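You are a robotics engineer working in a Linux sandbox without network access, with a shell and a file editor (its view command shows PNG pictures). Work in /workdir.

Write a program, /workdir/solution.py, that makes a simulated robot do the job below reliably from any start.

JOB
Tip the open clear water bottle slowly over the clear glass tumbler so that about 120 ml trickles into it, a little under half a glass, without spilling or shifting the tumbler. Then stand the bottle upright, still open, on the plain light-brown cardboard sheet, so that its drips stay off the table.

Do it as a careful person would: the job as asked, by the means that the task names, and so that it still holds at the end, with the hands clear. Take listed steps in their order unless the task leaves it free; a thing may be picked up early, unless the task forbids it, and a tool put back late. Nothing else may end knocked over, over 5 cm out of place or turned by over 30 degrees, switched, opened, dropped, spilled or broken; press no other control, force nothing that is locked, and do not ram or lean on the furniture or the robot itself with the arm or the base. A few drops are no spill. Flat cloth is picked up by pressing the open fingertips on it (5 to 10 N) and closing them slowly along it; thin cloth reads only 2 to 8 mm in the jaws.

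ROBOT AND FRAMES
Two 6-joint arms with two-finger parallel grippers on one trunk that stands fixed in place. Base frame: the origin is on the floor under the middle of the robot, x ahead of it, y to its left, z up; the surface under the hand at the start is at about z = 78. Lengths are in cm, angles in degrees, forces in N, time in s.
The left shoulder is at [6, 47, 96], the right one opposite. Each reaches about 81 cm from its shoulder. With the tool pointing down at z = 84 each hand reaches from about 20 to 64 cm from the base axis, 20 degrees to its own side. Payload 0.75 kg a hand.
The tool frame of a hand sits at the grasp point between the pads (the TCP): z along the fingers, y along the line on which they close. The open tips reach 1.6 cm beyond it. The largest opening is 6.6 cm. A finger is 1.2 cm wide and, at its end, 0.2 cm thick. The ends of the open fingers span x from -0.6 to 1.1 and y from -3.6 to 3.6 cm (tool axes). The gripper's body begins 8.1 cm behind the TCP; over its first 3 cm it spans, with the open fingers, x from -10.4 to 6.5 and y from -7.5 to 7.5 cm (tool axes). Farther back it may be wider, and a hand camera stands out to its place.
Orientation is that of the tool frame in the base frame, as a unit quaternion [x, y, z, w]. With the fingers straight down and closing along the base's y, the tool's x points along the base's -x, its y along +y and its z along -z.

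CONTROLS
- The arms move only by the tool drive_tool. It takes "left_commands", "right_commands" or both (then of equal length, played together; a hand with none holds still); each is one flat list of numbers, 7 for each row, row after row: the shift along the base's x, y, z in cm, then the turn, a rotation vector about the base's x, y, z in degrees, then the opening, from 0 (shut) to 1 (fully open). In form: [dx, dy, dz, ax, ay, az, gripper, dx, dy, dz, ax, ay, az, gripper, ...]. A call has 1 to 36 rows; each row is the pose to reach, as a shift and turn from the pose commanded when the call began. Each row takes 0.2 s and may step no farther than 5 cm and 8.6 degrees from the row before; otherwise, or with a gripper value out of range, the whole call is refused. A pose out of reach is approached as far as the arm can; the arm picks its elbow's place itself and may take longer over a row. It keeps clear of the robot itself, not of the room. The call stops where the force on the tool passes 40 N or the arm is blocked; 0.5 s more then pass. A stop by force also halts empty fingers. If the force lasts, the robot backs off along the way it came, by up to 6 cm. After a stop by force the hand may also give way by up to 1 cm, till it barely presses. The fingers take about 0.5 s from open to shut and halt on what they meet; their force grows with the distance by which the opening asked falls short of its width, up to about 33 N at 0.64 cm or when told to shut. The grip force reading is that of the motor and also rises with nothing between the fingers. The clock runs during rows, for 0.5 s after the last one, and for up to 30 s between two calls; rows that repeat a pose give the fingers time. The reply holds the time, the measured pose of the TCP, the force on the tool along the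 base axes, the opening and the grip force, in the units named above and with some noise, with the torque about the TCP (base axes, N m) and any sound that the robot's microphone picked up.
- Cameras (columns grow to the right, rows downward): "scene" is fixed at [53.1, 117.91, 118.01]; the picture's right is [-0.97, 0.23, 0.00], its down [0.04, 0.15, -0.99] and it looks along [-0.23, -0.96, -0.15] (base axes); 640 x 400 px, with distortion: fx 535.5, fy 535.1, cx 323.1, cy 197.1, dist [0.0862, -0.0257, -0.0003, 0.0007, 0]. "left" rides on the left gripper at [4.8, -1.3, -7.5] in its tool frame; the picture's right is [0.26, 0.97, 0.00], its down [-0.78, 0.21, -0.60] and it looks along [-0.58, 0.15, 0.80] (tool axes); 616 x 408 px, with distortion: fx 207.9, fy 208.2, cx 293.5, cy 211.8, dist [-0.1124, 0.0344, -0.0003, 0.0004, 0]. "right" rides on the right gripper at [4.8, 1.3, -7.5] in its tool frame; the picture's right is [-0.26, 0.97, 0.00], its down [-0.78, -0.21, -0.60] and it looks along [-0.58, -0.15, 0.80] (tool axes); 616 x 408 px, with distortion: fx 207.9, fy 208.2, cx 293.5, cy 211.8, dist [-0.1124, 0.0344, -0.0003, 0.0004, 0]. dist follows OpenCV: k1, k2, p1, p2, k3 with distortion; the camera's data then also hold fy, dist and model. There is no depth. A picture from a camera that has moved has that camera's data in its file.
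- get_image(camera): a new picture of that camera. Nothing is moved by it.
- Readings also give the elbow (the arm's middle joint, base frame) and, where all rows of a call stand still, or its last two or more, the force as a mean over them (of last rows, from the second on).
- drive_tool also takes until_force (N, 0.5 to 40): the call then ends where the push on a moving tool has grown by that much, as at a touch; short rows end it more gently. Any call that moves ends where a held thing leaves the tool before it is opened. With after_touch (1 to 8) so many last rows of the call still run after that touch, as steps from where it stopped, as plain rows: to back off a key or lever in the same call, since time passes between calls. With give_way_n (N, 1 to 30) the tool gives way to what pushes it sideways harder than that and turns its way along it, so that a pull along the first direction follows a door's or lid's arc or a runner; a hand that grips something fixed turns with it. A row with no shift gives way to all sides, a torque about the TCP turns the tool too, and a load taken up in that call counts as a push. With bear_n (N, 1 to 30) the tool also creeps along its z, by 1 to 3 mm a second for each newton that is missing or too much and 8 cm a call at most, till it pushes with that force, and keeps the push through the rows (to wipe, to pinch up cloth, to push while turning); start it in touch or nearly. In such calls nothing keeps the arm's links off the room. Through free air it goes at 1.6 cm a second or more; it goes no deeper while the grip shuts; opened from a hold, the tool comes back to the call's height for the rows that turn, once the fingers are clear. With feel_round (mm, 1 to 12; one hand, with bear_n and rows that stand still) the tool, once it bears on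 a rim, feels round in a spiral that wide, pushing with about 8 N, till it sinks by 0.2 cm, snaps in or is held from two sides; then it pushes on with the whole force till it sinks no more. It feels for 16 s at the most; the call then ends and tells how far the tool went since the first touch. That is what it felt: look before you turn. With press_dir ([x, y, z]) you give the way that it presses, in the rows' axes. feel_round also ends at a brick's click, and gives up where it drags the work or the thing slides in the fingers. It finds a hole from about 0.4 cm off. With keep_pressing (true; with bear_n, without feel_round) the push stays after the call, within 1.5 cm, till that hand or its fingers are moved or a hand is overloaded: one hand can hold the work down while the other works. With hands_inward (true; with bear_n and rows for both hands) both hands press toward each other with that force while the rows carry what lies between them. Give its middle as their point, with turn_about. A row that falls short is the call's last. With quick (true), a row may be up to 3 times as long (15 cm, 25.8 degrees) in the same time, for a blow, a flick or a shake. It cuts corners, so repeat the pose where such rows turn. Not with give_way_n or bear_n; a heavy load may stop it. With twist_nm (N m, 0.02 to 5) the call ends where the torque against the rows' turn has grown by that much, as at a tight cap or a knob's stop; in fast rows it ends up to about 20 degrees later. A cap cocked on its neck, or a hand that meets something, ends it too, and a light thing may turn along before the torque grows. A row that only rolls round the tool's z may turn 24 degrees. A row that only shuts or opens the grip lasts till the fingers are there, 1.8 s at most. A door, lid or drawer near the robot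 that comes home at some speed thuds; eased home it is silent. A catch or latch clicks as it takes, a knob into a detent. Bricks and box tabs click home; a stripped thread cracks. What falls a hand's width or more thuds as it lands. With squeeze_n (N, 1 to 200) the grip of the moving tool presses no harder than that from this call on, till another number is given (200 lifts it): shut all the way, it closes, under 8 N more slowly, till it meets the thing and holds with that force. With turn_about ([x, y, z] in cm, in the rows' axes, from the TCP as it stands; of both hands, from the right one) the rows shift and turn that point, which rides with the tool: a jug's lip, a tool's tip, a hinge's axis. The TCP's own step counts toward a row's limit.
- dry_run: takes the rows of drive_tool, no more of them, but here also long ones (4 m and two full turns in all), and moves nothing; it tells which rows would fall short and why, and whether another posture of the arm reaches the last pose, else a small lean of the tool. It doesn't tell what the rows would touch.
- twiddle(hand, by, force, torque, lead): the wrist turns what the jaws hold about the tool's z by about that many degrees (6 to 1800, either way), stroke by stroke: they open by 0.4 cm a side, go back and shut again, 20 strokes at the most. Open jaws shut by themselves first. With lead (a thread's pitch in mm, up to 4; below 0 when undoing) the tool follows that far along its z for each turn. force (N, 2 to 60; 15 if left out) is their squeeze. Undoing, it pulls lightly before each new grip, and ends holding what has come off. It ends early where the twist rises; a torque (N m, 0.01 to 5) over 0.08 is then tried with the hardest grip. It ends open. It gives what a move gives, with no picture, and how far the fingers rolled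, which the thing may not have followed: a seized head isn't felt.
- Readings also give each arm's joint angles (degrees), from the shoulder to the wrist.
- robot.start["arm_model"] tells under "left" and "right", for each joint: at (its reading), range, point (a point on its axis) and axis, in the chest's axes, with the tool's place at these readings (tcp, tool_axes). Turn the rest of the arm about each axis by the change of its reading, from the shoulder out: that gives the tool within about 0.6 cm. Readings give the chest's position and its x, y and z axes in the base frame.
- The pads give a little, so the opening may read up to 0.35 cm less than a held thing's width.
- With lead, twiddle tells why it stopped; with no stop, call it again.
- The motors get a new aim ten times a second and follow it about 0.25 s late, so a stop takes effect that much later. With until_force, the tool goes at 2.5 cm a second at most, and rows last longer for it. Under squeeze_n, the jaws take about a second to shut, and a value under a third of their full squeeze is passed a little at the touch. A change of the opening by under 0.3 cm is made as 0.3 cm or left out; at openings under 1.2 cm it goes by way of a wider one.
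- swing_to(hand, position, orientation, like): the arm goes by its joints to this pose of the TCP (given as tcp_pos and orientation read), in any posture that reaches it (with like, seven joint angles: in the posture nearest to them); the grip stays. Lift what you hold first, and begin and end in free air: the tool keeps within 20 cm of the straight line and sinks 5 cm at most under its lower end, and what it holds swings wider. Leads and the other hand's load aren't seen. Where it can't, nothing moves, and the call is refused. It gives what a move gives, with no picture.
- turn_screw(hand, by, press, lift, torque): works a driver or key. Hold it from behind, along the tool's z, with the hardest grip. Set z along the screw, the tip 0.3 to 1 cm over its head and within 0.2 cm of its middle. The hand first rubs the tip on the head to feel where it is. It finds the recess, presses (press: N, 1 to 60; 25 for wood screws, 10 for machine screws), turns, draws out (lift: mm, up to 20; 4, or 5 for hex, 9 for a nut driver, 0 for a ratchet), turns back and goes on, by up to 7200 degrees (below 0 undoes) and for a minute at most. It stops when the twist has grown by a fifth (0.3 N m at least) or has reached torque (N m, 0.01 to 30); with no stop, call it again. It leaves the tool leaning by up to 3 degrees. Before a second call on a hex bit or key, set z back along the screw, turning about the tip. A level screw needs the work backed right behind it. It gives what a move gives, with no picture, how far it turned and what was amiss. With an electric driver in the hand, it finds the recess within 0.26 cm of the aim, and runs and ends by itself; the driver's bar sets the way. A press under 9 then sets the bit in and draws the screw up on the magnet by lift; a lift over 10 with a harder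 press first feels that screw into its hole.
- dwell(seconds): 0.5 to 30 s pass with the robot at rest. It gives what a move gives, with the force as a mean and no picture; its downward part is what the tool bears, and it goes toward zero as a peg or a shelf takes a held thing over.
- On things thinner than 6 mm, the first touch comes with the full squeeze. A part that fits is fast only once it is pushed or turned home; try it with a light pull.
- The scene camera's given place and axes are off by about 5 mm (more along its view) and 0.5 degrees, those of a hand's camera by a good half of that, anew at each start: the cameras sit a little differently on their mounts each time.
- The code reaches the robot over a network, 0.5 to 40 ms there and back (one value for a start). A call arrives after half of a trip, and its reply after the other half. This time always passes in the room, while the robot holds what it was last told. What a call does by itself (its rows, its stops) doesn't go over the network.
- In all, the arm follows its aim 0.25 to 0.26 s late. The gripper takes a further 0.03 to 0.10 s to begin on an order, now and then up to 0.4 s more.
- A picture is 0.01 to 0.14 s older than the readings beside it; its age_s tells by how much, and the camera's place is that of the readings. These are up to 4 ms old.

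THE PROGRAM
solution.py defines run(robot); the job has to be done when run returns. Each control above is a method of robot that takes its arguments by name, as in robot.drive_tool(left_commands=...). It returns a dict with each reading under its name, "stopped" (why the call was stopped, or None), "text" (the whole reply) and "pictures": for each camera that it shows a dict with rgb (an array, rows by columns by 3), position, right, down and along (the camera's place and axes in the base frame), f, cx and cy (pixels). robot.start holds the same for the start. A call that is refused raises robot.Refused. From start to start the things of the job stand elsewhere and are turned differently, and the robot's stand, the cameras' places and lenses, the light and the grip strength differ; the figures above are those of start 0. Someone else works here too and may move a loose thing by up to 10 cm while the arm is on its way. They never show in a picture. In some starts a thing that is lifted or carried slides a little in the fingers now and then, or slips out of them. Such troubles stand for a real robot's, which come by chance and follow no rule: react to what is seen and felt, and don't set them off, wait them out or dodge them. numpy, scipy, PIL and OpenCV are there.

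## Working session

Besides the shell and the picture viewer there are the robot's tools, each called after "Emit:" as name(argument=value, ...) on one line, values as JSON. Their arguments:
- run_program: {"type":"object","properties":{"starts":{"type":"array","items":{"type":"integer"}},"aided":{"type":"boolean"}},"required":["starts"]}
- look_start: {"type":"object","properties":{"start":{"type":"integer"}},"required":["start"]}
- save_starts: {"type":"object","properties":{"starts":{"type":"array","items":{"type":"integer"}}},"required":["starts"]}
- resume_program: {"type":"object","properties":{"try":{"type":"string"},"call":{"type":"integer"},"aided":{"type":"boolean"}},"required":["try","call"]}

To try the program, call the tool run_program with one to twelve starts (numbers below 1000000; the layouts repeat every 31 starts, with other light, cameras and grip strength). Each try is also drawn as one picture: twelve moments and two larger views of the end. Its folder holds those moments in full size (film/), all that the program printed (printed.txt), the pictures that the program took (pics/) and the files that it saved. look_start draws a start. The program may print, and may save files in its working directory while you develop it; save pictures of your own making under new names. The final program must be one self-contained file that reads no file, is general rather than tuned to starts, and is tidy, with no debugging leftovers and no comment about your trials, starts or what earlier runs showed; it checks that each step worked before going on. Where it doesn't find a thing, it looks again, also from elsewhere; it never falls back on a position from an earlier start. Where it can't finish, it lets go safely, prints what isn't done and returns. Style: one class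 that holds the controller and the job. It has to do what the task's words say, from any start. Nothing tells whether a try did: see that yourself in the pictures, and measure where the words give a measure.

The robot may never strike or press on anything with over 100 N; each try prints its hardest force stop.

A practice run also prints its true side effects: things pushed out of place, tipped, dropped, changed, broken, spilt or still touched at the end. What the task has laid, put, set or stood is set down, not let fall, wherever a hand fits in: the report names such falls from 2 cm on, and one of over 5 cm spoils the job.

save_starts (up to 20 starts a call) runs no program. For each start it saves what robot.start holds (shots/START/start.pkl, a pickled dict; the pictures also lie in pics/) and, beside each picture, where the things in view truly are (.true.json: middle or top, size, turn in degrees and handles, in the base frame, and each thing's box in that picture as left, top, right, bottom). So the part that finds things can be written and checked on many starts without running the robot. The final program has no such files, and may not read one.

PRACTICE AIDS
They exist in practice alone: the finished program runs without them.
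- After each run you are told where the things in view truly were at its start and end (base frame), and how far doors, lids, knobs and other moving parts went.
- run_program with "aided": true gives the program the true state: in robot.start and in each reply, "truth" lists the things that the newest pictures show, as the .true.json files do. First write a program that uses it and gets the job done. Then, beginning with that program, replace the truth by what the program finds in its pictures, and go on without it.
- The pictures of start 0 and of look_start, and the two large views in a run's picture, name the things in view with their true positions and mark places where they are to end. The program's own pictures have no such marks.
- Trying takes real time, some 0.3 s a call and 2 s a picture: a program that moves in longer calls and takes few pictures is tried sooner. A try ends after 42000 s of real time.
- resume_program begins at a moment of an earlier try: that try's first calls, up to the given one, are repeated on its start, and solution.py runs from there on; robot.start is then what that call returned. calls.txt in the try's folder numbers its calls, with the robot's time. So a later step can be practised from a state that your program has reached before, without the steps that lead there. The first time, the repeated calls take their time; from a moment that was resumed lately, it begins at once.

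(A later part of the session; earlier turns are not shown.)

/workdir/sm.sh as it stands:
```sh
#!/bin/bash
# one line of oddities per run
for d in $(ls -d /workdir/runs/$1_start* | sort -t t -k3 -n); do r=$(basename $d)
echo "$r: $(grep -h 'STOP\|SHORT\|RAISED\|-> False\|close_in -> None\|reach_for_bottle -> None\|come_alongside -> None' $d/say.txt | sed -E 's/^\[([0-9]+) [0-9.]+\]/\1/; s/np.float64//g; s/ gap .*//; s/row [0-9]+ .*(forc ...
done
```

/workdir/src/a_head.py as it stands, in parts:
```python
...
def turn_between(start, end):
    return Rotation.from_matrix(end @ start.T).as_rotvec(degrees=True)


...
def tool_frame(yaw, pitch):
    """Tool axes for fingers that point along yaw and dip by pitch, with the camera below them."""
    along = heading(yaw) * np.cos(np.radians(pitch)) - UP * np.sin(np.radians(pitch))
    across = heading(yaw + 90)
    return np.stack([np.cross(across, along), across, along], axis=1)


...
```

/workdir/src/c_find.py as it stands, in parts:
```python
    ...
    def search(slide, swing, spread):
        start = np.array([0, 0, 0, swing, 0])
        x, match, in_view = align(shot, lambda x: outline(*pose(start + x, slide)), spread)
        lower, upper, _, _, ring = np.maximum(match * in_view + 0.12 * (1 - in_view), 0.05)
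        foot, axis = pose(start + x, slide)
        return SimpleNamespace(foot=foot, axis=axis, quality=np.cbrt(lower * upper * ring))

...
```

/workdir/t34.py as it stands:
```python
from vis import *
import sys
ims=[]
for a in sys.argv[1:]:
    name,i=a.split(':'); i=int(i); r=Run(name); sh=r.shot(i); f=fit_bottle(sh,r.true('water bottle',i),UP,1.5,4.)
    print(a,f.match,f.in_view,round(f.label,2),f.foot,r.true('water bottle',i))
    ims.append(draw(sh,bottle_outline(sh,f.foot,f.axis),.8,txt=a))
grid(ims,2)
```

Emit:
run_program(starts=[11,0,3,4,15,19,20,21,22,24,25,26], aided=true)

```text
start 11: the program ran to its end; ended at 191 s after 201 calls; force stops 10, the hardest at 40 N; side effects: none; picture: runs/020_start11/film.png
truly, at the start (base frame, cm): water bottle middle [25.2, 4.7, 88.6], turned 20.0 degrees; tumbler middle [25.8, 19.9, 82.6], turned -82.0 degrees; packing board middle [30.9, -15.7, 78.1], turned -98.0 degrees; kitchen scale tare button middle [49.4, -27.5, 79.9], slid to -0.0 (shut 0.0, open 0.2); poetry book cover middle [58.0, 36.6, 81.1], turned to -0.0 degrees (shut 0.0, open 180.0); lid middle [58.0, 0.0, 78.6], turned -90.0 degrees; book middle [58.0, 36.2, 79.5], turned -90.0 degrees
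truly, at the end (base frame, cm): water bottle middle [25.1, 4.6, 88.6], turned 10.0 degrees; tumbler middle [25.8, 19.9, 82.6], turned -82.0 degrees; packing board middle [30.9, -15.7, 78.1], turned -98.0 degrees
truly, parts that move: kitchen scale tare button slides from 0 (shut) to 2 (open) mm: -0 at the start, -0 to -0 on the way, -0 at the end; poetry book cover turns from 0 (shut) to 180 (open) degrees: -0 at the start, -0 to -0 on the way, -0 at the end; spray bottle trigger turns from 0 (shut) to 20 (open) degrees: -0 at the start, -0 to -0 on the way, -0 at the end; middle table drawer slides from 0 (shut) to 330 (open) mm: 0 at the start, 0 to 0 on the way, 0 at the end
trickle False 0 ml; Not done: an arm was stopped: stopped in row 3 (right hand): the force on the tool passed its limit at 40 N (the readings are from after the stop); the commanded pose is now the measured one. About 0 ml are in the tumbler, and the bottle is not known to stand on the sheet.
right t 190.8 calls 202 stops 10

start 0: the program ran to its end; ended at 187 s after 251 calls; force stops 0; side effects: none; picture: runs/020_start0/film.png
truly, at the start (base frame, cm): water bottle middle [46.4, 10.1, 88.6], turned -161.0 degrees; tumbler middle [34.4, 26.2, 82.6], turned 167.0 degrees; packing board middle [36.0, -23.8, 78.1], turned -129.0 degrees
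truly, at the end (base frame, cm): water bottle middle [35.6, -21.3, 88.9], turned 129.0 degrees; tumbler middle [34.4, 26.2, 82.6], turned 167.0 degrees; packing board middle [36.0, -23.8, 78.1], turned -129.0 degrees; kitchen scale tare button middle [54.4, -22.5, 79.9], slid to -0.0 (shut 0.0, open 0.2)
truly, parts that move: middle table drawer slides from 0 (shut) to 330 (open) mm: 0 at the start, 0 to 0 on the way, 0 at the end; kitchen scale tare button slides from 0 (shut) to 2 (open) mm: -0 at the start, -0 to -0 on the way, -0 at the end; poetry book cover turns from 0 (shut) to 180 (open) degrees: -0 at the start, -0 to -0 on the way, -0 at the end; left table drawer slides from 0 (shut) to 330 (open) mm: 0 at the start, 0 to 0 on the way, 0 at the end; spray bottle trigger turns from 0 (shut) to 20 (open) degrees: -0 at the start, -0 to -0 on the way, -0 at the end; right table drawer slides from 0 (shut) to 330 (open) mm: 0 at the start, 0 to 0 on the way, 0 at the end; history book cover turns from 0 (shut) to 180 (open) degrees: -0 at the start, -0 to -0 on the way, -0 at the end
trickle True 122 ml; Poured about 122 ml; the bottle stands on the sheet.
left t 186.6 calls 252 stops 0

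start 3: the program ran to its end; ended at 159 s after 218 calls; force stops 0; side effects: none; picture: runs/020_start3/film.png
truly, at the start (base frame, cm): water bottle middle [53.1, -6.9, 88.6], turned -53.0 degrees; tumbler middle [35.5, 8.4, 82.6], turned 32.0 degrees; packing board middle [35.7, -28.5, 78.1], turned -159.0 degrees; kitchen scale tare button middle [54.4, -32.5, 79.9], slid to -0.0 (shut 0.0, open 0.2); kitchen scale middle [63.0, -27.0, 78.9], turned -90.0 degrees; index card middle [55.5, -45.0, 78.0], turned -85.0 degrees; lid middle [63.0, -5.0, 78.6], turned -90.0 degrees; middle table drawer middle [44.8, -12.5, 65.7], slid to 0.0 (shut 0.0, open 33.0)
truly, at the end (base frame, cm): water bottle middle [37.6, -26.8, 88.9], turned -79.0 degrees; tumbler middle [35.5, 8.4, 82.6], turned 32.0 degrees; packing board middle [35.7, -28.5, 78.1], turned -159.0 degrees; kitchen scale tare button middle [54.4, -32.5, 79.9], slid to -0.0 (shut 0.0, open 0.2)
truly, parts that move: kitchen scale tare button slides from 0 (shut) to 2 (open) mm: -0 at the start, -0 to -0 on the way, -0 at the end; middle table drawer slides from 0 (shut) to 330 (open) mm: 0 at the start, 0 to 0 on the way, 0 at the end; poetry book cover turns from 0 (shut) to 180 (open) degrees: -0 at the start, -0 to -0 on the way, -0 at the end; spray bottle trigger turns from 0 (shut) to 20 (open) degrees: -0 at the start, -0 to -0 on the way, -0 at the end; left table drawer slides from 0 (shut) to 330 (open) mm: 0 at the start, 0 to 0 on the way, 0 at the end
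trickle True 126 ml; Poured about 126 ml; the bottle stands on the sheet.
right t 159.0 calls 219 stops 0

start 4: the program ran to its end; ended at 209 s after 279 calls; force stops 2, the hardest at 40 N; side effects: none; picture: runs/020_start4/film.png
truly, at the start (base frame, cm): water bottle middle [31.0, 2.3, 88.6], turned -110.0 degrees; tumbler middle [53.0, 9.1, 82.6], turned -8.0 degrees; packing board middle [34.8, -25.2, 78.1], turned 138.0 degrees; kitchen scale tare button middle [54.4, -27.5, 79.9], slid to -0.0 (shut 0.0, open 0.2); index card middle [55.5, -40.0, 78.0], turned -85.0 degrees; kitchen scale middle [63.0, -22.0, 78.9], turned -90.0 degrees
truly, at the end (base frame, cm): water bottle middle [30.9, -20.4, 88.9], turned -90.0 degrees; tumbler middle [53.0, 9.1, 82.6], turned -8.0 degrees; packing board middle [34.8, -25.2, 78.1], turned 138.0 degrees; kitchen scale tare button middle [54.4, -27.5, 79.9], slid to -0.0 (shut 0.0, open 0.2)
truly, parts that move: kitchen scale tare button slides from 0 (shut) to 2 (open) mm: -0 at the start, -0 to -0 on the way, -0 at the end; poetry book cover turns from 0 (shut) to 180 (open) degrees: -0 at the start, -0 to -0 on the way, -0 at the end; middle table drawer slides from 0 (shut) to 330 (open) mm: 0 at the start, 0 to 0 on the way, 0 at the end; left table drawer slides from 0 (shut) to 330 (open) mm: 0 at the start, 0 to 0 on the way, 0 at the end; spray bottle trigger turns from 0 (shut) to 20 (open) degrees: -0 at the start, -0 to -0 on the way, -0 at the end; desk fan speed dial turns from 0 (shut) to 120 (open) degrees: 0 at the start, 0 to 0 on the way, 0 at the end; desk fan vanes turns from 0 (shut) to 180 (open) degrees: -0 at the start, -0 to -0 on the way, -0 at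 the end; right table drawer slides from 0 (shut) to 330 (open) mm: 0 at the start, 0 to 0 on the way, 0 at the end
trickle True 120 ml; Poured about 120 ml; the bottle stands on the sheet.
left t 209.2 calls 280 stops 2

start 15: the program ran to its end; ended at 152 s after 216 calls; force stops 0; side effects: none; picture: runs/020_start15/film.png
truly, at the start (base frame, cm): water bottle middle [42.5, -2.9, 88.6], turned 111.0 degrees; tumbler middle [36.8, 14.8, 82.6], turned -174.0 degrees; packing board middle [34.3, -23.6, 78.1], turned 67.0 degrees; kitchen scale tare button middle [54.4, -27.5, 79.9], slid to -0.0 (shut 0.0, open 0.2); kitchen scale middle [63.0, -22.0, 78.9], turned -90.0 degrees
truly, at the end (base frame, cm): water bottle middle [35.3, -20.8, 88.9], turned 126.0 degrees; tumbler middle [36.8, 14.8, 82.6], turned -174.0 degrees; packing board middle [34.3, -23.6, 78.1], turned 67.0 degrees; kitchen scale tare button middle [54.4, -27.5, 79.9], slid to -0.0 (shut 0.0, open 0.2); index card middle [55.5, -40.0, 78.0], turned -85.0 degrees
truly, parts that move: kitchen scale tare button slides from 0 (shut) to 2 (open) mm: -0 at the start, -0 to -0 on the way, -0 at the end; middle table drawer slides from 0 (shut) to 330 (open) mm: 0 at the start, 0 to 0 on the way, 0 at the end; spray bottle trigger turns from 0 (shut) to 20 (open) degrees: -0 at the start, -0 to -0 on the way, -0 at the end; poetry book cover turns from 0 (shut) to 180 (open) degrees: -0 at the start, -0 to -0 on the way, -0 at the end; left table drawer slides from 0 (shut) to 330 (open) mm: 0 at the start, 0 to 0 on the way, 0 at the end; right table drawer slides from 0 (shut) to 330 (open) mm: 0 at the start, 0 to 0 on the way, 0 at the end; history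 book cover turns from 0 (shut) to 180 (open) degrees: -0 at the start, -0 to -0 on the way, -0 at the end
trickle True 122 ml; Poured about 122 ml; the bottle stands on the sheet.
right t 152.3 calls 217 stops 0

start 19: the program ran to its end; ended at 189 s after 259 calls; force stops 0; side effects: none; picture: runs/020_start19/film.png
truly, at the start (base frame, cm): water bottle middle [45.2, 7.8, 88.6], turned 146.0 degrees; tumbler middle [37.7, 22.6, 82.6], turned 111.0 degrees; packing board middle [32.4, -10.6, 78.1], turned -166.0 degrees; kitchen scale tare button middle [49.4, -22.5, 79.9], slid to -0.0 (shut 0.0, open 0.2); lid middle [58.0, 5.0, 78.6], turned -90.0 degrees; kitchen scale middle [58.0, -17.0, 78.9], turned -90.0 degrees; middle table drawer middle [39.8, -2.5, 65.7], slid to 0.0 (shut 0.0, open 33.0)
truly, at the end (base frame, cm): water bottle middle [31.6, -10.2, 88.9], turned 69.0 degrees; tumbler middle [37.7, 22.6, 82.6], turned 111.0 degrees; packing board middle [32.4, -10.6, 78.1], turned -166.0 degrees; index card middle [50.5, -35.0, 78.0], turned -85.0 degrees
truly, parts that move: kitchen scale tare button slides from 0 (shut) to 2 (open) mm: -0 at the start, -0 to -0 on the way, -0 at the end; middle table drawer slides from 0 (shut) to 330 (open) mm: 0 at the start, 0 to 0 on the way, 0 at the end; poetry book cover turns from 0 (shut) to 180 (open) degrees: -0 at the start, -0 to -0 on the way, -0 at the end; spray bottle trigger turns from 0 (shut) to 20 (open) degrees: -0 at the start, -0 to -0 on the way, -0 at the end; desk fan speed dial turns from 0 (shut) to 120 (open) degrees: 0 at the start, 0 to 0 on the way, 0 at the end; desk fan vanes turns from 0 (shut) to 180 (open) degrees: -0 at the start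, -0 to -0 on the way, -0 at the end
trickle True 120 ml; Poured about 120 ml; the bottle stands on the sheet.
left t 189.0 calls 260 stops 0

start 20: the program ran to its end; ended at 169 s after 224 calls; force stops 0; side effects: none; picture: runs/020_start20/film.png
truly, at the start (base frame, cm): water bottle middle [42.0, 2.3, 88.6], turned 162.0 degrees; tumbler middle [30.0, 6.3, 82.6], turned 66.0 degrees; packing board middle [32.5, -29.8, 78.1], turned 121.0 degrees; kitchen scale tare button middle [49.4, -27.5, 79.9], slid to -0.0 (shut 0.0, open 0.2); kitchen scale middle [58.0, -22.0, 78.9], turned -90.0 degrees; index card middle [50.5, -40.0, 78.0], turned -85.0 degrees; middle table drawer middle [39.8, -7.5, 65.7], slid to 0.0 (shut 0.0, open 33.0)
truly, at the end (base frame, cm): water bottle middle [33.2, -29.6, 88.9], turned 132.0 degrees; tumbler middle [30.0, 6.3, 82.6], turned 66.0 degrees; packing board middle [32.5, -29.8, 78.1], turned 121.0 degrees; kitchen scale tare button middle [49.4, -27.5, 79.9], slid to -0.0 (shut 0.0, open 0.2); index card middle [50.5, -40.0, 78.0], turned -85.0 degrees
truly, parts that move: kitchen scale tare button slides from 0 (shut) to 2 (open) mm: -0 at the start, -0 to -0 on the way, -0 at the end; middle table drawer slides from 0 (shut) to 330 (open) mm: 0 at the start, 0 to 0 on the way, 0 at the end; spray bottle trigger turns from 0 (shut) to 20 (open) degrees: -0 at the start, -0 to -0 on the way, -0 at the end; poetry book cover turns from 0 (shut) to 180 (open) degrees: -0 at the start, -0 to -0 on the way, -0 at the end; history book cover turns from 0 (shut) to 180 (open) degrees: -0 at the start, -0 to -0 on the way, -0 at the end; right table drawer slides from 0 (shut) to 330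 (open) mm: 0 at the start, 0 to 0 on the way, 0 at the end; ink pad lid turns from 0 (shut) to 180 (open) degrees: 180 at the start, 180 to 180 on the way, 180 at the end
trickle True 120 ml; Poured about 120 ml; the bottle stands on the sheet.
right t 168.7 calls 225 stops 0

start 21: the program ran to its end; ended at 196 s after 268 calls; force stops 0; side effects: none; picture: runs/020_start21/film.png
truly, at the start (base frame, cm): water bottle middle [35.4, 8.4, 88.6], turned 67.0 degrees; tumbler middle [49.8, 12.2, 82.6], turned -23.0 degrees; packing board middle [41.9, -24.2, 78.1], turned -51.0 degrees
truly, at the end (base frame, cm): water bottle middle [37.7, -19.9, 88.9], turned 115.0 degrees; tumbler middle [49.8, 12.2, 82.6], turned -23.0 degrees; packing board middle [41.9, -24.2, 78.1], turned -51.0 degrees; kitchen scale tare button middle [59.4, -27.5, 79.9], slid to -0.0 (shut 0.0, open 0.2)
truly, parts that move: poetry book cover turns from 0 (shut) to 180 (open) degrees: -0 at the start, -0 to -0 on the way, -0 at the end; left table drawer slides from 0 (shut) to 330 (open) mm: 0 at the start, 0 to 0 on the way, 0 at the end; middle table drawer slides from 0 (shut) to 330 (open) mm: 0 at the start, 0 to 0 on the way, 0 at the end; kitchen scale tare button slides from 0 (shut) to 2 (open) mm: -0 at the start, -0 to -0 on the way, -0 at the end; spray bottle trigger turns from 0 (shut) to 20 (open) degrees: -0 at the start, -0 to -0 on the way, -0 at the end; desk fan speed dial turns from 0 (shut) to 120 (open) degrees: 0 at the start, 0 to 0 on the way, 0 at the end
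trickle True 118 ml; Poured about 118 ml; the bottle stands on the sheet.
left t 195.9 calls 269 stops 0

start 22: the program ran to its end; ended at 195 s after 247 calls; force stops 0; side effects: none; picture: runs/020_start22/film.png
truly, at the start (base frame, cm): water bottle middle [49.9, 4.0, 88.6], turned 108.0 degrees; tumbler middle [33.0, 7.7, 82.6], turned -149.0 degrees; packing board middle [34.0, -21.0, 78.1], turned 170.0 degrees; kitchen scale tare button middle [54.4, -27.5, 79.9], slid to -0.0 (shut 0.0, open 0.2); dust cloth middle [65.7, 62.3, 78.1], its own corners [[50.0, 76.9, 78.1], [50.9, 48.7, 78.3], [79.6, 48.6, 78.1], [78.8, 76.9, 78.1]], 100% lying open
truly, at the end (base frame, cm): water bottle middle [31.3, -19.5, 88.9], turned 126.0 degrees; tumbler middle [33.0, 7.7, 82.6], turned -149.0 degrees; packing board middle [34.0, -21.0, 78.1], turned 170.0 degrees; kitchen scale tare button middle [54.4, -27.5, 79.9], slid to -0.0 (shut 0.0, open 0.2)
truly, parts that move: kitchen scale tare button slides from 0 (shut) to 2 (open) mm: -0 at the start, -0 to -0 on the way, -0 at the end; poetry book cover turns from 0 (shut) to 180 (open) degrees: -0 at the start, -0 to -0 on the way, -0 at the end; middle table drawer slides from 0 (shut) to 330 (open) mm: 0 at the start, 0 to 0 on the way, 0 at the end; left table drawer slides from 0 (shut) to 330 (open) mm: 0 at the start, 0 to 0 on the way, 0 at the end; desk fan speed dial turns from 0 (shut) to 120 (open) degrees: 0 at the start, 0 to 0 on the way, 0 at the end; spray bottle trigger turns from 0 (shut) to 20 (open) degrees: -0 at the start, -0 to -0 on the way, -0 at the end
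trickle True 118 ml; Poured about 118 ml; the bottle stands on the sheet.
left t 195.4 calls 248 stops 0

start 24: the program ran to its end; ended at 182 s after 248 calls; force stops 0; side effects: none; picture: runs/020_start24/film.png
truly, at the start (base frame, cm): water bottle middle [33.4, 12.6, 88.6], turned 37.0 degrees; tumbler middle [50.1, 9.9, 82.6], turned -29.0 degrees; packing board middle [36.6, -14.2, 78.1], turned -142.0 degrees; kitchen scale tare button middle [54.4, -22.5, 79.9], slid to -0.0 (shut 0.0, open 0.2)
truly, at the end (base frame, cm): water bottle middle [36.2, -13.9, 88.9], turned 54.0 degrees; tumbler middle [50.1, 9.9, 82.6], turned -29.0 degrees; packing board middle [36.6, -14.2, 78.1], turned -142.0 degrees; kitchen scale tare button middle [54.4, -22.5, 79.9], slid to -0.0 (shut 0.0, open 0.2)
truly, parts that move: kitchen scale tare button slides from 0 (shut) to 2 (open) mm: -0 at the start, -0 to -0 on the way, -0 at the end; poetry book cover turns from 0 (shut) to 180 (open) degrees: -0 at the start, -0 to -0 on the way, -0 at the end; left table drawer slides from 0 (shut) to 330 (open) mm: 0 at the start, 0 to 0 on the way, 0 at the end; middle table drawer slides from 0 (shut) to 330 (open) mm: 0 at the start, 0 to 0 on the way, 0 at the end; spray bottle trigger turns from 0 (shut) to 20 (open) degrees: -0 at the start, -0 to -0 on the way, -0 at the end; desk fan speed dial turns from 0 (shut) to 120 (open) degrees: 0 at the start, 0 to 0 on the way, 0 at the end; desk fan vanes turns from 0 (shut) to 180 (open) degrees: -0 at the start, -0 to -0 on the way, -0 at the end
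trickle True 118 ml; Poured about 118 ml; the bottle stands on the sheet.
left t 182.3 calls 249 stops 0

start 25: the program ran to its end; ended at 159 s after 214 calls; force stops 0; side effects: none; picture: runs/020_start25/film.png
truly, at the start (base frame, cm): water bottle middle [49.1, 0.4, 88.6], turned -50.0 degrees; tumbler middle [27.8, 14.5, 82.6], turned -54.0 degrees; packing board middle [34.0, -11.0, 78.1], turned -92.0 degrees; kitchen scale tare button middle [49.4, -27.5, 79.9], slid to -0.0 (shut 0.0, open 0.2); poetry book cover middle [58.0, 36.6, 81.1], turned to -0.0 degrees (shut 0.0, open 180.0); lid middle [58.0, 0.0, 78.6], turned -90.0 degrees; book middle [58.0, 36.2, 79.5], turned -90.0 degrees; kitchen scale middle [58.0, -22.0, 78.9], turned -90.0 degrees; middle table drawer middle [39.8, -7.5, 65.7], slid to 0.0 (shut 0.0, open 33.0)
truly, at the end (base frame, cm): water bottle middle [33.9, -13.8, 88.9], turned -57.0 degrees; tumbler middle [27.8, 14.5, 82.6], turned -54.0 degrees; packing board middle [34.0, -11.0, 78.1], turned -92.0 degrees; kitchen scale tare button middle [49.4, -27.5, 79.9], slid to -0.0 (shut 0.0, open 0.2); kitchen scale middle [58.0, -22.0, 78.9], turned -90.0 degrees; index card middle [50.5, -40.0, 78.0], turned -85.0 degrees
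truly, parts that move: kitchen scale tare button slides from 0 (shut) to 2 (open) mm: -0 at the start, -0 to -0 on the way, -0 at the end; poetry book cover turns from 0 (shut) to 180 (open) degrees: -0 at the start, -0 to -0 on the way, -0 at the end; middle table drawer slides from 0 (shut) to 330 (open) mm: 0 at the start, 0 to 0 on the way, 0 at the end; spray bottle trigger turns from 0 (shut) to 20 (open) degrees: -0 at the start, -0 to -0 on the way, -0 at the end; desk fan speed dial turns from 0 (shut) to 120 (open) degrees: 0 at the start, 0 to 0 on the way, 0 at the end; left table drawer slides from 0 (shut) to 330 (open) mm: 0 at the start, 0 to 0 on the way, 0 at the end
trickle True 118 ml; Poured about 118 ml; the bottle stands on the sheet.
right t 158.8 calls 215 stops 0

start 26: the program ran to its end; ended at 220 s after 269 calls; force stops 0; side effects: none; picture: runs/020_start26/film.png
truly, at the start (base frame, cm): water bottle middle [34.9, 10.3, 88.6], turned 61.0 degrees; tumbler middle [41.1, 25.7, 82.6], turned 75.0 degrees; packing board middle [42.5, -22.2, 78.1], turned -81.0 degrees; kitchen scale tare button middle [59.4, -22.5, 79.9], slid to -0.0 (shut 0.0, open 0.2)
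truly, at the end (base frame, cm): water bottle middle [34.9, 10.3, 88.6], turned 61.0 degrees; tumbler middle [41.1, 25.7, 82.6], turned 75.0 degrees; packing board middle [42.5, -22.2, 78.1], turned -81.0 degrees
truly, parts that move: kitchen scale tare button slides from 0 (shut) to 2 (open) mm: -0 at the start, -0 to -0 on the way, -0 at the end; middle table drawer slides from 0 (shut) to 330 (open) mm: 0 at the start, 0 to 0 on the way, 0 at the end
Not done: the bottle could not be picked up. About 0 ml are in the tumbler, and the bottle is not known to stand on the sheet.
left t 219.8 calls 270 stops 0
```

```bash
cd /workdir && ./sm.sh 020 14; echo; cut -c1-230 runs/020_start26/say.txt | head -50
```

```text
020_start0: 38 glimpse tumbler False left;
020_start3: 
020_start4: 254 SHORT left 0.7 set_down;266 STOP left stopped in force;267 STOP left stopped in force;
020_start11: 126 trickle False right;130 STOP right stopped in force;133 STOP right stopped in force;135 STOP right stopped in force;138 STOP right stopped in force;142 STOP right stopped in force;142 pour RAISED Failure an arm was stopped stopped;146 STOP right stopped in force;150 STOP right stopped in force;154 STOP right stopped in force;158 SHORT right 1.3 right_bottle;159 STOP right stopped in force;163 SHORT right 1.3 hold_at_height;164 STOP right stopped in force;
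020_start15: 177 glimpse sheet False right;
020_start19: 43 glimpse tumbler False left;
020_start20: 
020_start21: 
020_start22: 
020_start24: 
020_start25: 
020_start26: 268 take_bottle RAISED Failure the bottle could no;

[8 7.1] survey  -> None None b[0.28 0.06] t[ 0.36 -0.15] s[-0.16  0.38]
[8 7.1] choose_hand  -> None left
[17 22.1] reach_for_bottle  -> -21.479676939601468 left
[49 35.4] close_in  -> None left TRUE [34.9, 10.3, 88.6] 0
[51 37.5] back_off  -> None left
[60 49.9] survey  -> None left b[ 0.18 -0.  ] t[ 0.49 -0.23] s[0.08 0.25]
[60 49.9] choose_hand  -> None left
[69 64.0] reach_for_bottle  -> -21.613175404956706 left
[101 77.3] close_in  -> None left TRUE [34.9, 10.3, 88.6] 0
[103 79.4] back_off  -> None left
[112 91.9] survey  -> None left b[ 0.19 -0.22] t[ 0.52 -0.36] s[0.07 0.08]
[112 91.9] choose_hand  -> None left
[121 105.9] reach_for_bottle  -> -21.768127829272473 left
[153 119.1] close_in  -> None left TRUE [34.9, 10.3, 88.6] 0
[155 121.2] back_off  -> None left
[164 133.5] survey  -> None left b[ 0.16 -0.18] t[ 0.56 -0.39] s[0.11 0.05]
[164 133.5] choose_hand  -> None left
[173 147.5] reach_for_bottle  -> -21.76701643663111 left
[205 160.7] close_in  -> None left TRUE [34.9, 10.3, 88.6] 0
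[207 162.8] back_off  -> None left
[216 175.1] survey  -> None left b[ 0.12 -0.11] t[ 0.56 -0.39] s[0.12 0.04]
[216 175.1] choose_hand  -> None left
[225 189.2] reach_for_bottle  -> -21.75250367376683 left
[257 202.7] close_in  -> None left TRUE [34.9, 10.3, 88.6] 0
[259 204.8] back_off  -> None left
[268 217.3] survey  -> None left b[ 0.17 -0.13] t[ 0.58 -0.42] s[0.12 0.  ]
[268 217.3] take_bottle RAISED Failure the bottle could not be picked up
[268 217.3] put_away  -> None left
[269 219.8] withdraw  -> None left
```

```bash
cd /workdir && cut -c1-250 runs/020_start11/say.txt | head -80
```

```text
[25 26.1] survey  -> None None b[-0.51  0.32] t[-0.55  0.25] s[-1.21  0.12]
[25 26.1] choose_hand  -> None right
[34 40.1] reach_for_bottle  -> 90.22651510646755 right
[47 49.1] close_in  -> ok right TRUE [25.2, 4.7, 88.6] 0
[48 50.7] set_fingers  -> None right
[49 50.7] measure_grip  -> True right gap 5.37 grip [ 0.1  0.  -0.7] [-0. -0.  0.] mid [25.1  4.6 88.8] tilt 0.0 q 0.37 TRUE [25.3, 4.7, 88.7] 0
[54 54.9] measure_grip  -> True right gap 5.37 grip [ 0.1 -0.2 -0.7] [ 0. -1. -1.] mid [25.3  4.5 90.5] tilt 1.7 q 0.42 TRUE [25.2, 4.6, 90.3] 1
[56 56.1] measure_grip  -> True right gap 5.37 grip [ 0.1 -0.2 -0.7] [ 0. -1. -1.] mid [25.4  4.4 92.9] tilt 0.8 q 0.43 TRUE [25.3, 4.6, 92.7] 0
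[56 56.1] lift  -> None right gap 5.37 grip [ 0.1 -0.2 -0.7] [ 0. -1. -1.] mid [25.4  4.4 92.9] tilt 0.8
[56 56.1] take_bottle  -> None right
[58 59.0] glimpse ['tumbler'] -> True right
[61 61.9] measure_grip  -> True right gap 5.37 grip [ 0.1 -0.2 -0.7] [ 0. -1. -1.] mid [30.2  8.2 94.9] tilt 2.8 q 0.42 TRUE [30.1, 8.5, 94.6] 2
[66 65.8] measure_grip  -> True right gap 5.29 grip [ 0.4 -0.2 -0.8] [ 0. -4. -1.] mid [36.1 12.6 93.7] tilt 3.9 q 0.43 TRUE [36.0, 12.9, 93.4] 4
[67 65.8] carry  -> True right
[72 72.2] come_alongside  -> ok right gap 5.29 grip [ 0.4 -0.2 -0.8] [ 0. -4. -1.] mid [36.5 13.1 93.8] tilt 0.7 match [0.4  0.31 0.08]
[78 80.5] measure_grip  -> True right gap 5.25 grip [ 0.9 -0.1 -1.1] [  0. -13.  -0.] mid [35.5 12.7 90.5] tilt 58.2 q 0.33 TRUE [35.6, 12.9, 90.1] 56
[82 84.2] measure_grip  -> True right gap 5.25 grip [ 0.9 -0.1 -1.1] [ -0. -13.   1.] mid [36.2 14.8 90.5] tilt 59.7 q 0.34 TRUE [36.3, 15.1, 90.0] 59
[83 84.2] aim  -> True right gap 5.25 grip [ 0.9 -0.1 -1.1] [ -0. -13.   1.] mid [36.2 14.8 90.5] tilt 59.7
[84 84.2]   tilt 59.7 (59) wet 0.000 level 1.20 True vol 0 rate 0.0 lip [2.25 0.58 7.15] off [ 0.12  0.45 -0.32]
[86 85.6]   tilt 60.4 (60) wet 0.000 level 1.20 False vol 0 rate 0.0 lip [2.2  0.62 7.07] off [ 0.11  0.44 -0.32]
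[88 86.6]   tilt 62.0 (61) wet 0.000 level 1.20 False vol 0 rate 0.0 lip [2.13 0.67 6.87] off [ 0.13  0.53 -0.22]
[90 87.4]   tilt 63.2 (62) wet 0.000 level 1.20 False vol 0 rate 0.0 lip [2.02 0.69 6.67] off [ 0.13  0.55 -0.21]
[92 88.3]   tilt 64.4 (64) wet 0.000 level 1.20 False vol 0 rate 0.0 lip [1.93 0.72 6.52] off [ 0.14  0.61 -0.12]
[94 89.1]   tilt 65.7 (65) wet 0.000 level 1.20 False vol 0 rate 0.0 lip [1.82 0.65 6.27] off [ 0.13  0.54 -0.16]
[96 89.8]   tilt 66.7 (66) wet 0.000 level 1.20 False vol 0 rate 0.0 lip [1.76 0.62 6.16] off [ 0.12  0.52 -0.15]
[98 90.6]   tilt 68.3 (67) wet 0.000 level 1.20 False vol 0 rate 0.0 lip [1.63 0.57 5.79] off [ 0.13  0.55 -0.14]
[100 91.4]   tilt 69.4 (69) wet 0.000 level 1.20 False vol 0 rate 0.0 lip [1.54 0.48 5.54] off [ 0.12  0.51 -0.14]
[102 92.2]   tilt 70.4 (70) wet 0.000 level 1.20 False vol 0 rate 0.0 lip [1.47 0.51 5.51] off [ 0.13  0.55 -0.09]
[104 93.2]   tilt 71.9 (71) wet 0.000 level 1.20 False vol 0 rate 0.0 lip [1.37 0.37 5.13] off [ 0.12  0.51 -0.13]
[106 94.0]   tilt 72.8 (72) wet 0.000 level 1.20 False vol 0 rate 0.0 lip [1.33 0.37 5.05] off [ 0.13  0.53 -0.05]
[108 94.8]   tilt 73.7 (73) wet -0.002 level 1.20 False vol 0 rate 0.0 lip [1.23 0.31 4.81] off [ 0.12  0.5  -0.12]
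[110 95.5]   tilt 74.0 (73) wet -0.001 level 1.20 False vol 0 rate 0.0 lip [1.18 0.26 4.61] off [ 0.11  0.49 -0.15]
[112 96.3]   tilt 74.4 (74) wet 0.000 level 1.20 False vol 0 rate 0.0 lip [1.17 0.24 4.52] off [ 0.11  0.49 -0.17]
[114 97.1]   tilt 74.8 (74) wet 0.001 level 1.20 False vol 0 rate 0.0 lip [1.17 0.26 4.49] off [ 0.12  0.51 -0.15]
[116 97.9]   tilt 75.8 (75) wet 0.003 level 1.20 False vol 0 rate 0.0 lip [1.06 0.14 4.23] off [ 0.12  0.5  -0.12]
[118 98.7]   tilt 76.1 (75) wet 0.003 level 1.20 False vol 0 rate 0.0 lip [1.06 0.15 4.17] off [ 0.13  0.53 -0.14]
[120 99.5]   tilt 76.7 (76) wet 0.004 level 1.20 False vol 0 rate 0.0 lip [1.03 0.11 4.05] off [ 0.12  0.49 -0.11]
[126 105.7] trickle  -> False right gap 5.25 grip [ 0.9 -0.1 -1.1] [ -0. -13.   1.] mid [36.4 14.9 90.2] tilt 61.0 level 1.20 vol 0
[130 110.8] STOP ['right'] stopped in row 3 (right hand): the force on the tool passed its limit at 40 N (the readings are from after the stop); the commanded pose is now the me
[133 115.0] STOP ['right'] stopped in row 3 (right hand): the force on the tool passed its limit at 40 N (the readings are from after the stop); the commanded pose is now the me
[135 117.6] STOP ['right'] stopped in row 4 (right hand): the force on the tool passed its limit at 40 N (the readings are from after the stop); the commanded pose is now the me
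[138 120.9] STOP ['right'] stopped in row 2 (right hand): the force on the tool passed its limit at 40 N (the readings are from after the stop); the commanded pose is now the me
[142 125.2] STOP ['right'] stopped in row 3 (right hand): the force on the tool passed its limit at 40 N (the readings are from after the stop); the commanded pose is now the me
[142 125.2] pour RAISED Failure an arm was stopped: stopped in row 3 (right hand): the force on the tool passed its limit at 40 N (the readings are from after the stop); the commanded pose is now the measured one
[146 131.3] STOP ['right'] stopped in row 3 (right hand): the force on the tool passed its limit at 40 N (the readings are from after the stop); the commanded pose is now the me
[150 135.7] STOP ['right'] stopped in row 3 (right hand): the force on the tool passed its limit at 40 N (the readings are from after the stop); the commanded pose is now the me
[154 140.7] STOP ['right'] stopped in row 3 (right hand): the force on the tool passed its limit at 40 N (the readings are from after the stop); the commanded pose is now the me
[158 145.3] SHORT {'right': np.float64(1.3)} ['move', 'right_bottle']
[159 146.4] STOP ['right'] stopped in row 3 (right hand): the force on the tool passed its limit at 40 N (the readings are from after the stop); the commanded pose is now the me
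[163 151.0] SHORT {'right': np.float64(1.3)} ['move', 'hold_at_height']
[164 152.1] STOP ['right'] stopped in row 2 (right hand): the force on the tool passed its limit at 40 N (the readings are from after the stop); the commanded pose is now the me
[167 155.0] measure_grip  -> True right gap 5.18 grip [ 1.1 -0.  -0.8] [ -0. -15.   1.] mid [34.4 10.9 93.6] tilt 1.9 q 0.27 TRUE [34.1, 10.7, 93.3] 7
[170 157.2] measure_grip  -> True right gap 5.22 grip [ 1.1 -0.  -0.8] [ -0. -15.   1.] mid [32.9  6.6 93.6] tilt 1.0 q 0.28 TRUE [32.8, 6.5, 93.4] 5
[174 160.4] measure_grip  -> True right gap 5.18 grip [ 1.1 -0.1 -0.9] [ -0. -17.   1.] mid [28.5  4.9 93.6] tilt 2.3 q 0.28 TRUE [28.5, 4.8, 93.4] 6
[177 162.6] measure_grip  -> True right gap 5.18 grip [ 1.1 -0.  -0.9] [ -0. -17.   1.] mid [25.2  4.1 93.8] tilt 0.7 q 0.27 TRUE [25.3, 3.9, 93.6] 4
[178 162.6] carry  -> True right
[188 173.9] set_fingers  -> None right
[198 184.3] back_off  -> None right
[198 184.3] set_down  -> None right
[198 184.3] put_away  -> None right
[201 190.8] withdraw  -> None right
```

```bash
cd /workdir && cat t24.py; python3 t24.py 020_start26 left 17 40 | cut -c1-220; python3 t34.py 020_start26:18 020_start26:24 020_start26:30 020_start26:46
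```

```text
from vis import *
import sys
r=Run(sys.argv[1]); h=sys.argv[2]
for i in range(int(sys.argv[3]),int(sys.argv[4])):
    d=r.log[i]
    if d['call']!='drive_tool': continue
    c=np.array(d['kw'].get(h+'_commands',[0]*7)).reshape(-1,7)
    print(i,d['time_s'],len(c),c[-1,:3],'pos',np.array(d[h+'_tcp_pos']),'F',np.array(d[h+'_wrist_force']),'J',np.round(d[h+'_joint angles'],1),'STOP' if d['stopped'] else '')
17 22.1 5 [ 0.02  0.25 -7.69] pos [21.96 15.04 87.91] F [-0.9  3.6  7.4] J [ 94.2  21.5   0.  143.8  74.4 -71.5 -14.7] 
19 23.3 7 [ 4.86 -2.35 -1.41] pos [21.96 15.04 87.89] F [-0.7  1.8  6.6] J [ 94.2  21.5   0.  143.7  74.4 -71.6 -14.6] 
21 24.1 7 [ 4.82 -2.34 -1.32] pos [21.99 15.01 87.89] F [-0.5  3.4  8.6] J [ 94.1  21.6   0.  143.7  74.2 -71.6 -14.6] 
23 24.9 7 [ 4.79 -2.27 -1.32] pos [22.04 15.02 87.91] F [-0.9  3.6  7.1] J [ 94.   21.6   0.  143.7  74.2 -71.6 -14.6] 
25 25.7 7 [ 4.82 -2.33 -1.41] pos [22.05 15.02 87.91] F [-0.8  3.6  6.8] J [ 94.   21.6   0.  143.7  74.2 -71.6 -14.6] 
27 26.5 7 [ 4.82 -2.34 -1.4 ] pos [22.05 15.02 87.91] F [-0.7  2.6  6.5] J [ 94.   21.6   0.  143.7  74.2 -71.6 -14.6] 
29 27.3 7 [ 4.76 -2.32 -1.35] pos [22.06 15.01 87.9 ] F [-1.1  3.   7.1] J [ 94.   21.6   0.  143.7  74.2 -71.6 -14.6] 
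31 28.1 7 [ 4.76 -2.31 -1.32] pos [22.06 15.01 87.9 ] F [-0.3  3.1  6.7] J [ 94.   21.6   0.  143.7  74.1 -71.6 -14.6] 
33 28.9 7 [ 4.73 -2.31 -1.35] pos [22.24 14.99 87.84] F [-1.1  5.3  7.3] J [ 93.6  21.8   0.  143.6  73.7 -71.6 -14.5] 
35 29.8 7 [ 4.56 -2.27 -1.29] pos [22.25 14.98 87.84] F [-1.7  5.3  6.3] J [ 93.5  21.8   0.  143.6  73.7 -71.6 -14.5] 
37 30.6 7 [ 4.61 -2.31 -1.27] pos [22.25 14.97 87.84] F [-0.7  5.4  7. ] J [ 93.5  21.8   0.  143.6  73.7 -71.6 -14.5] 
39 31.4 7 [ 4.67 -2.3  -1.32] pos [22.25 14.96 87.84] F [-1.6  5.1  6.7] J [ 93.5  21.9   0.  143.6  73.7 -71.6 -14.5] 
020_start26:18 [0.77 0.37 0.52 0.62 0.38] [1. 1. 1. 1. 1.] 0.55 [35.19  9.66 77.57] [34.9 10.3 78. ]
020_start26:24 [0.76 0.37 0.51 0.61 0.41] [1. 1. 1. 1. 1.] 0.54 [35.24  9.65 77.56] [34.9 10.3 78. ]
020_start26:30 [0.76 0.38 0.51 0.62 0.39] [1. 1. 1. 1. 1.] 0.55 [35.17  9.66 77.55] [34.9 10.3 78. ]
020_start26:46 [0.77 0.39 0.49 0.6  0.36] [1. 1. 1. 1. 1.] 0.55 [35.29  9.71 77.56] [34.9 10.3 78. ]
```

View /workdir/view/a.png

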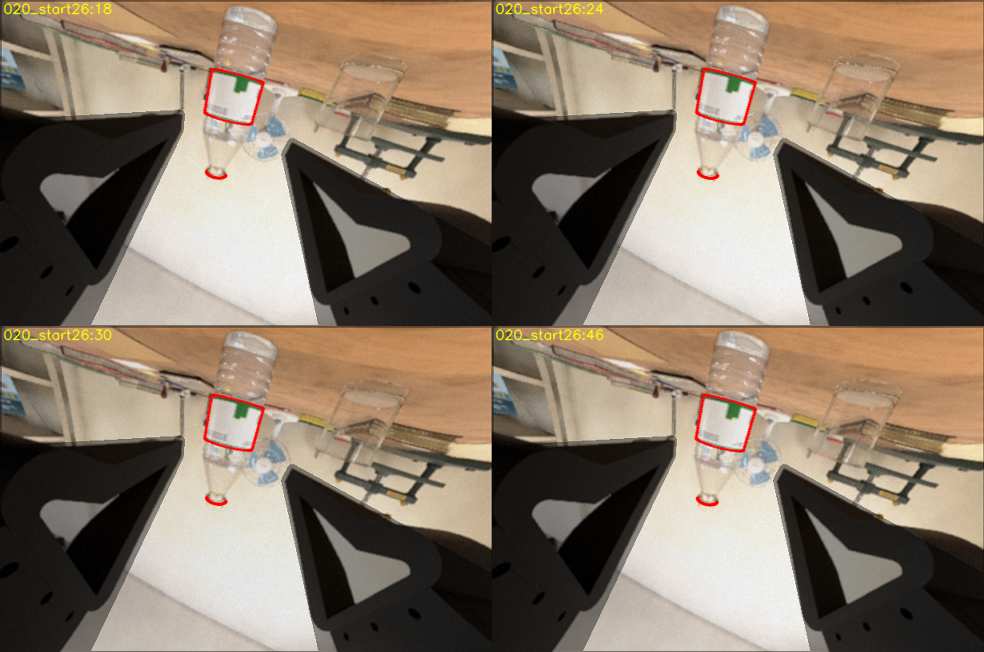

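```bash
cd /workdir && sed -n 15,24p runs/020_start26/calls.txt | cut -c1-400; cp solution.py /tmp/sol_keep.py; cat > solution.py <<'EOF'
import numpy as np
def run(robot):
    for d in ([4.86,-2.35,-1.41],[4.86,-2.35,0],[1,-.5,0],[0,0,2],[0,-2,0],[2,0,0]):
        rows=np.array([np.r_[np.array(d)*k/6,0,0,0,1] for k in range(1,7)]).ravel().tolist()
        print(d,robot.dry_run(left_commands=rows)['text'][:500])
    rows=np.array([np.r_[np.array([4.86,-2.35,-1.41])*k/6,0,0,0,1] for k in range(1,7)]).ravel().tolist()
    print(robot.drive_tool(left_commands=rows)['text'][:1200])
EOF
```

```text
15 20.2 s drive_tool
16 20.2 s get_image
17 22.1 s drive_tool
18 22.1 s get_image
19 23.3 s drive_tool
20 23.3 s get_image
21 24.1 s drive_tool
22 24.1 s get_image
23 24.9 s drive_tool
24 24.9 s get_image
```

Emit:
resume_program(try="020_start26", call=18)

```text
start 26: the program ran to its end; ended at 23 s after 7 calls; force stops 0; side effects: none; picture: runs/021_start26/film.png
truly, at the start (base frame, cm): water bottle middle [34.9, 10.3, 88.6], turned 61.0 degrees; tumbler middle [41.1, 25.7, 82.6], turned 75.0 degrees; packing board middle [42.5, -22.2, 78.1], turned -81.0 degrees; kitchen scale tare button middle [59.4, -22.5, 79.9], slid to -0.0 (shut 0.0, open 0.2)
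truly, at the end (base frame, cm): water bottle middle [34.9, 10.3, 88.6], turned 61.0 degrees; tumbler middle [41.1, 25.7, 82.6], turned 75.0 degrees; packing board middle [42.5, -22.2, 78.1], turned -81.0 degrees; middle table drawer middle [49.8, -2.5, 65.7], slid to 0.0 (shut 0.0, open 33.0)
truly, parts that move: kitchen scale tare button slides from 0 (shut) to 2 (open) mm: -0 at the start, -0 to -0 on the way, -0 at the end; middle table drawer slides from 0 (shut) to 330 (open) mm: 0 at the start, 0 to 0 on the way, 0 at the end
[4.86, -2.35, -1.41] left hand would fall short: row 1, 2, 3, 4, 5, 6 (row 1: the arm would meet the robot's body; short by 0.9 cm and 0.0 degrees; no clear posture reaches the last pose from here; it does with the tool turned by [2.0, 11.0, -10.0] degrees about the base axes)
[4.86, -2.35, 0] left hand would fall short: row 3, 4, 5, 6 (row 3: the arm would meet the robot's body; short by 0.4 cm and 0.0 degrees; another posture of the arm reaches the last pose)
[1, -0.5, 0] left hand would fall short: row 5, 6 (row 5: the arm would meet the robot's body; short by 0.4 cm and 0.0 degrees; no clear posture reaches the last pose from here; it does with the tool turned by [2.0, 11.0, -10.0] degrees about the base axes)
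[0, 0, 2] every row is in reach
[0, -2, 0] left hand would fall short: row 4, 5, 6 (row 4: the arm would meet the robot's body; short by 0.4 cm and 0.0 degrees; no clear posture reaches the last pose from here; it does with the tool turned by [2.0, 11.0, -10.0] degrees about the base axes)
[2, 0, 0] left hand would fall short: row 4, 5, 6 (row 4: the arm would meet the robot's body; short by 0.4 cm and 0.0 degrees; no clear posture reaches the last pose from here; it does with the tool turned by [2.0, 11.0, -10.0] degrees about the base axes)
time_s: 23.1
left_tcp_pos: [21.97, 15.04, 87.9]
left_orientation: [0.163, 0.77, -0.128, 0.603]
left_wrist_force: [-0.8, 3.5, 7.5]
left_moment: [0.19, 0.34, 0.04]
left_finger_gap: 6.6
left_gripper_force: 0.0
left_joint angles: [94.2, 21.5, 0.0, 143.7, 74.4, -71.6, -14.6]
left_elbow: [4.81, 30.51, 121.7]
left hand out of reach, approached as far as the arm can: row 1 (row 1: the arm would meet the robot's body; short by 1.0 cm and 0.0 degrees)
right_tcp_pos: [26.71, -34.49, 115.51]
right_orientation: [-0.189, 0.967, 0.05, 0.165]
right_wrist_force: [4.9, 3.8, 2.7]
right_moment: [0.08, -0.18, -0.04]
right_finger_gap: 6.6
right_gripper_force: 0.1
right_joint angles: [32.4, -32.1, 0.0, 103.2, -1.5, 89.3, 10.0]
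right_elbow: [-3.2, -52.78, 124.6]
left joints allow a turn about the tool's z of: [0.0, -30.0]
chest position: [-0.01, 0.02, 96.0]
chest axes: [[1.0, 0.0, 0.0], [0.0, 1.0, 0.0], [0.0, 0.0, 1.0]]
```

```bash
cd /workdir && ls runs/020_start26/film | head -20
```

```text
00_0s.png
01_20s.png
02_36s.png
03_50s.png
04_68s.png
05_85s.png
06_104s.png
07_124s.png
08_147s.png
09_165s.png
10_195s.png
11_220s.png
```

View /workdir/runs/021_start26/film.png

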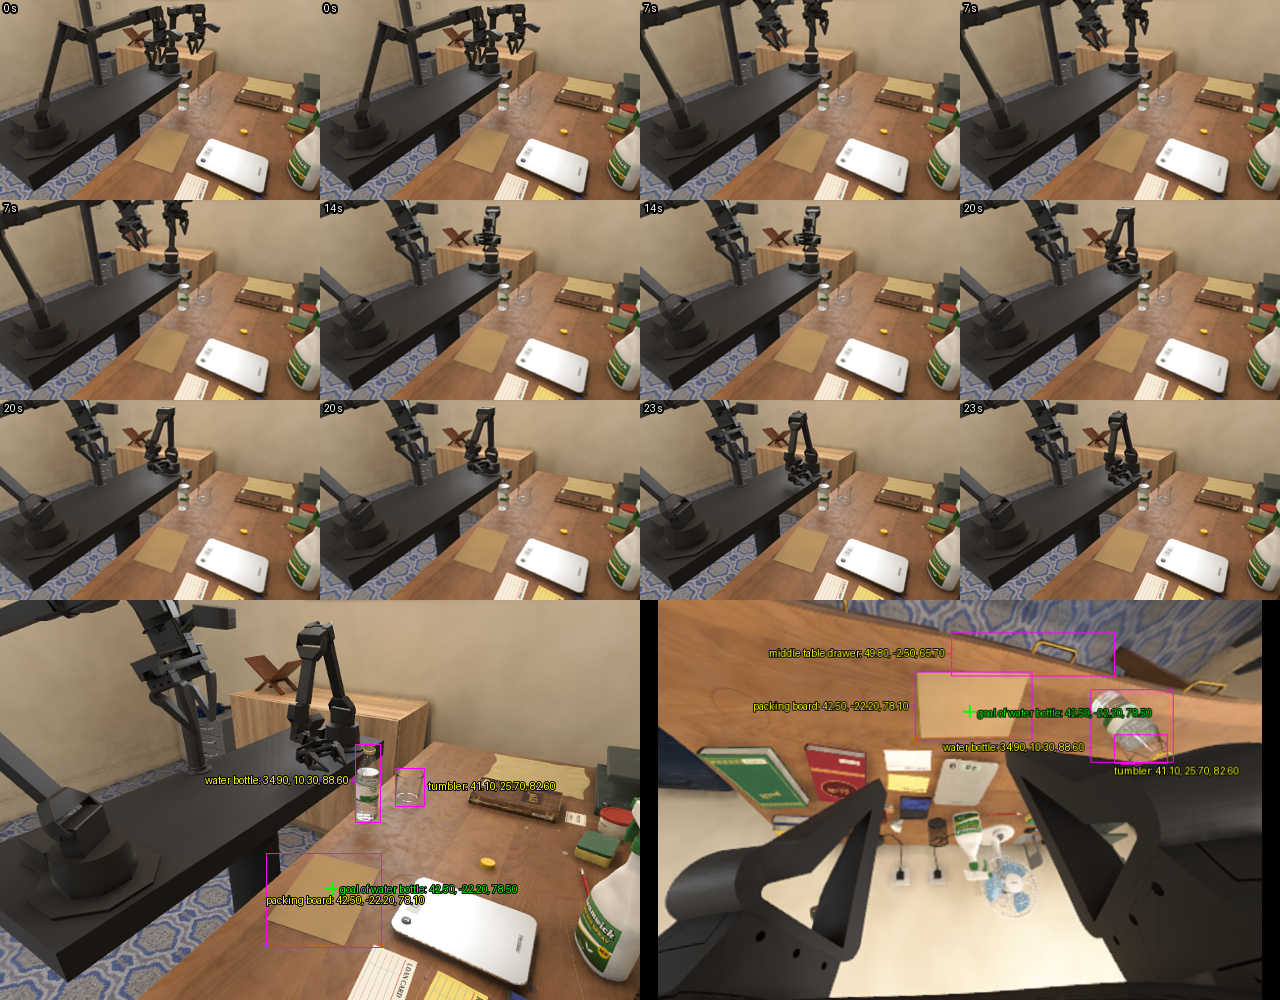

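```bash
cd /workdir && cat src/[a-d]_*.py > solution.py && cat >> solution.py <<'EOF'
import re
def run(robot):
    p0=np.array(robot.start['left_tcp_pos']); R0=Rotation.from_quat(robot.start['left_orientation']).as_matrix()
    for yaw,y in ((0,10),(-20,15),(-45,10),(-70,0),(-90,-5)):
      for pitch in (12,2):
        out=[]
        for x in range(18,34,2):
            zs=np.arange(93,83.9,-.3); R=tool_frame(yaw,pitch)
            rows=[np.r_[0,0,6,0,0,0,1]]+[np.r_[np.array([x,y,z])-p0,turn_between(R0,R),1] for z in zs]
            t=robot.dry_run(left_commands=np.ravel(rows).tolist())['text']
            m=re.search(r'row (\d+)',t)
            out.append(f"{x}:{zs[int(m.group(1))-2]:.1f}{'' if 'body' in t else '?'}" if m else f"{x}:-")
        print(yaw,pitch,' '.join(out))
EOF
```

```text
(no output)
```

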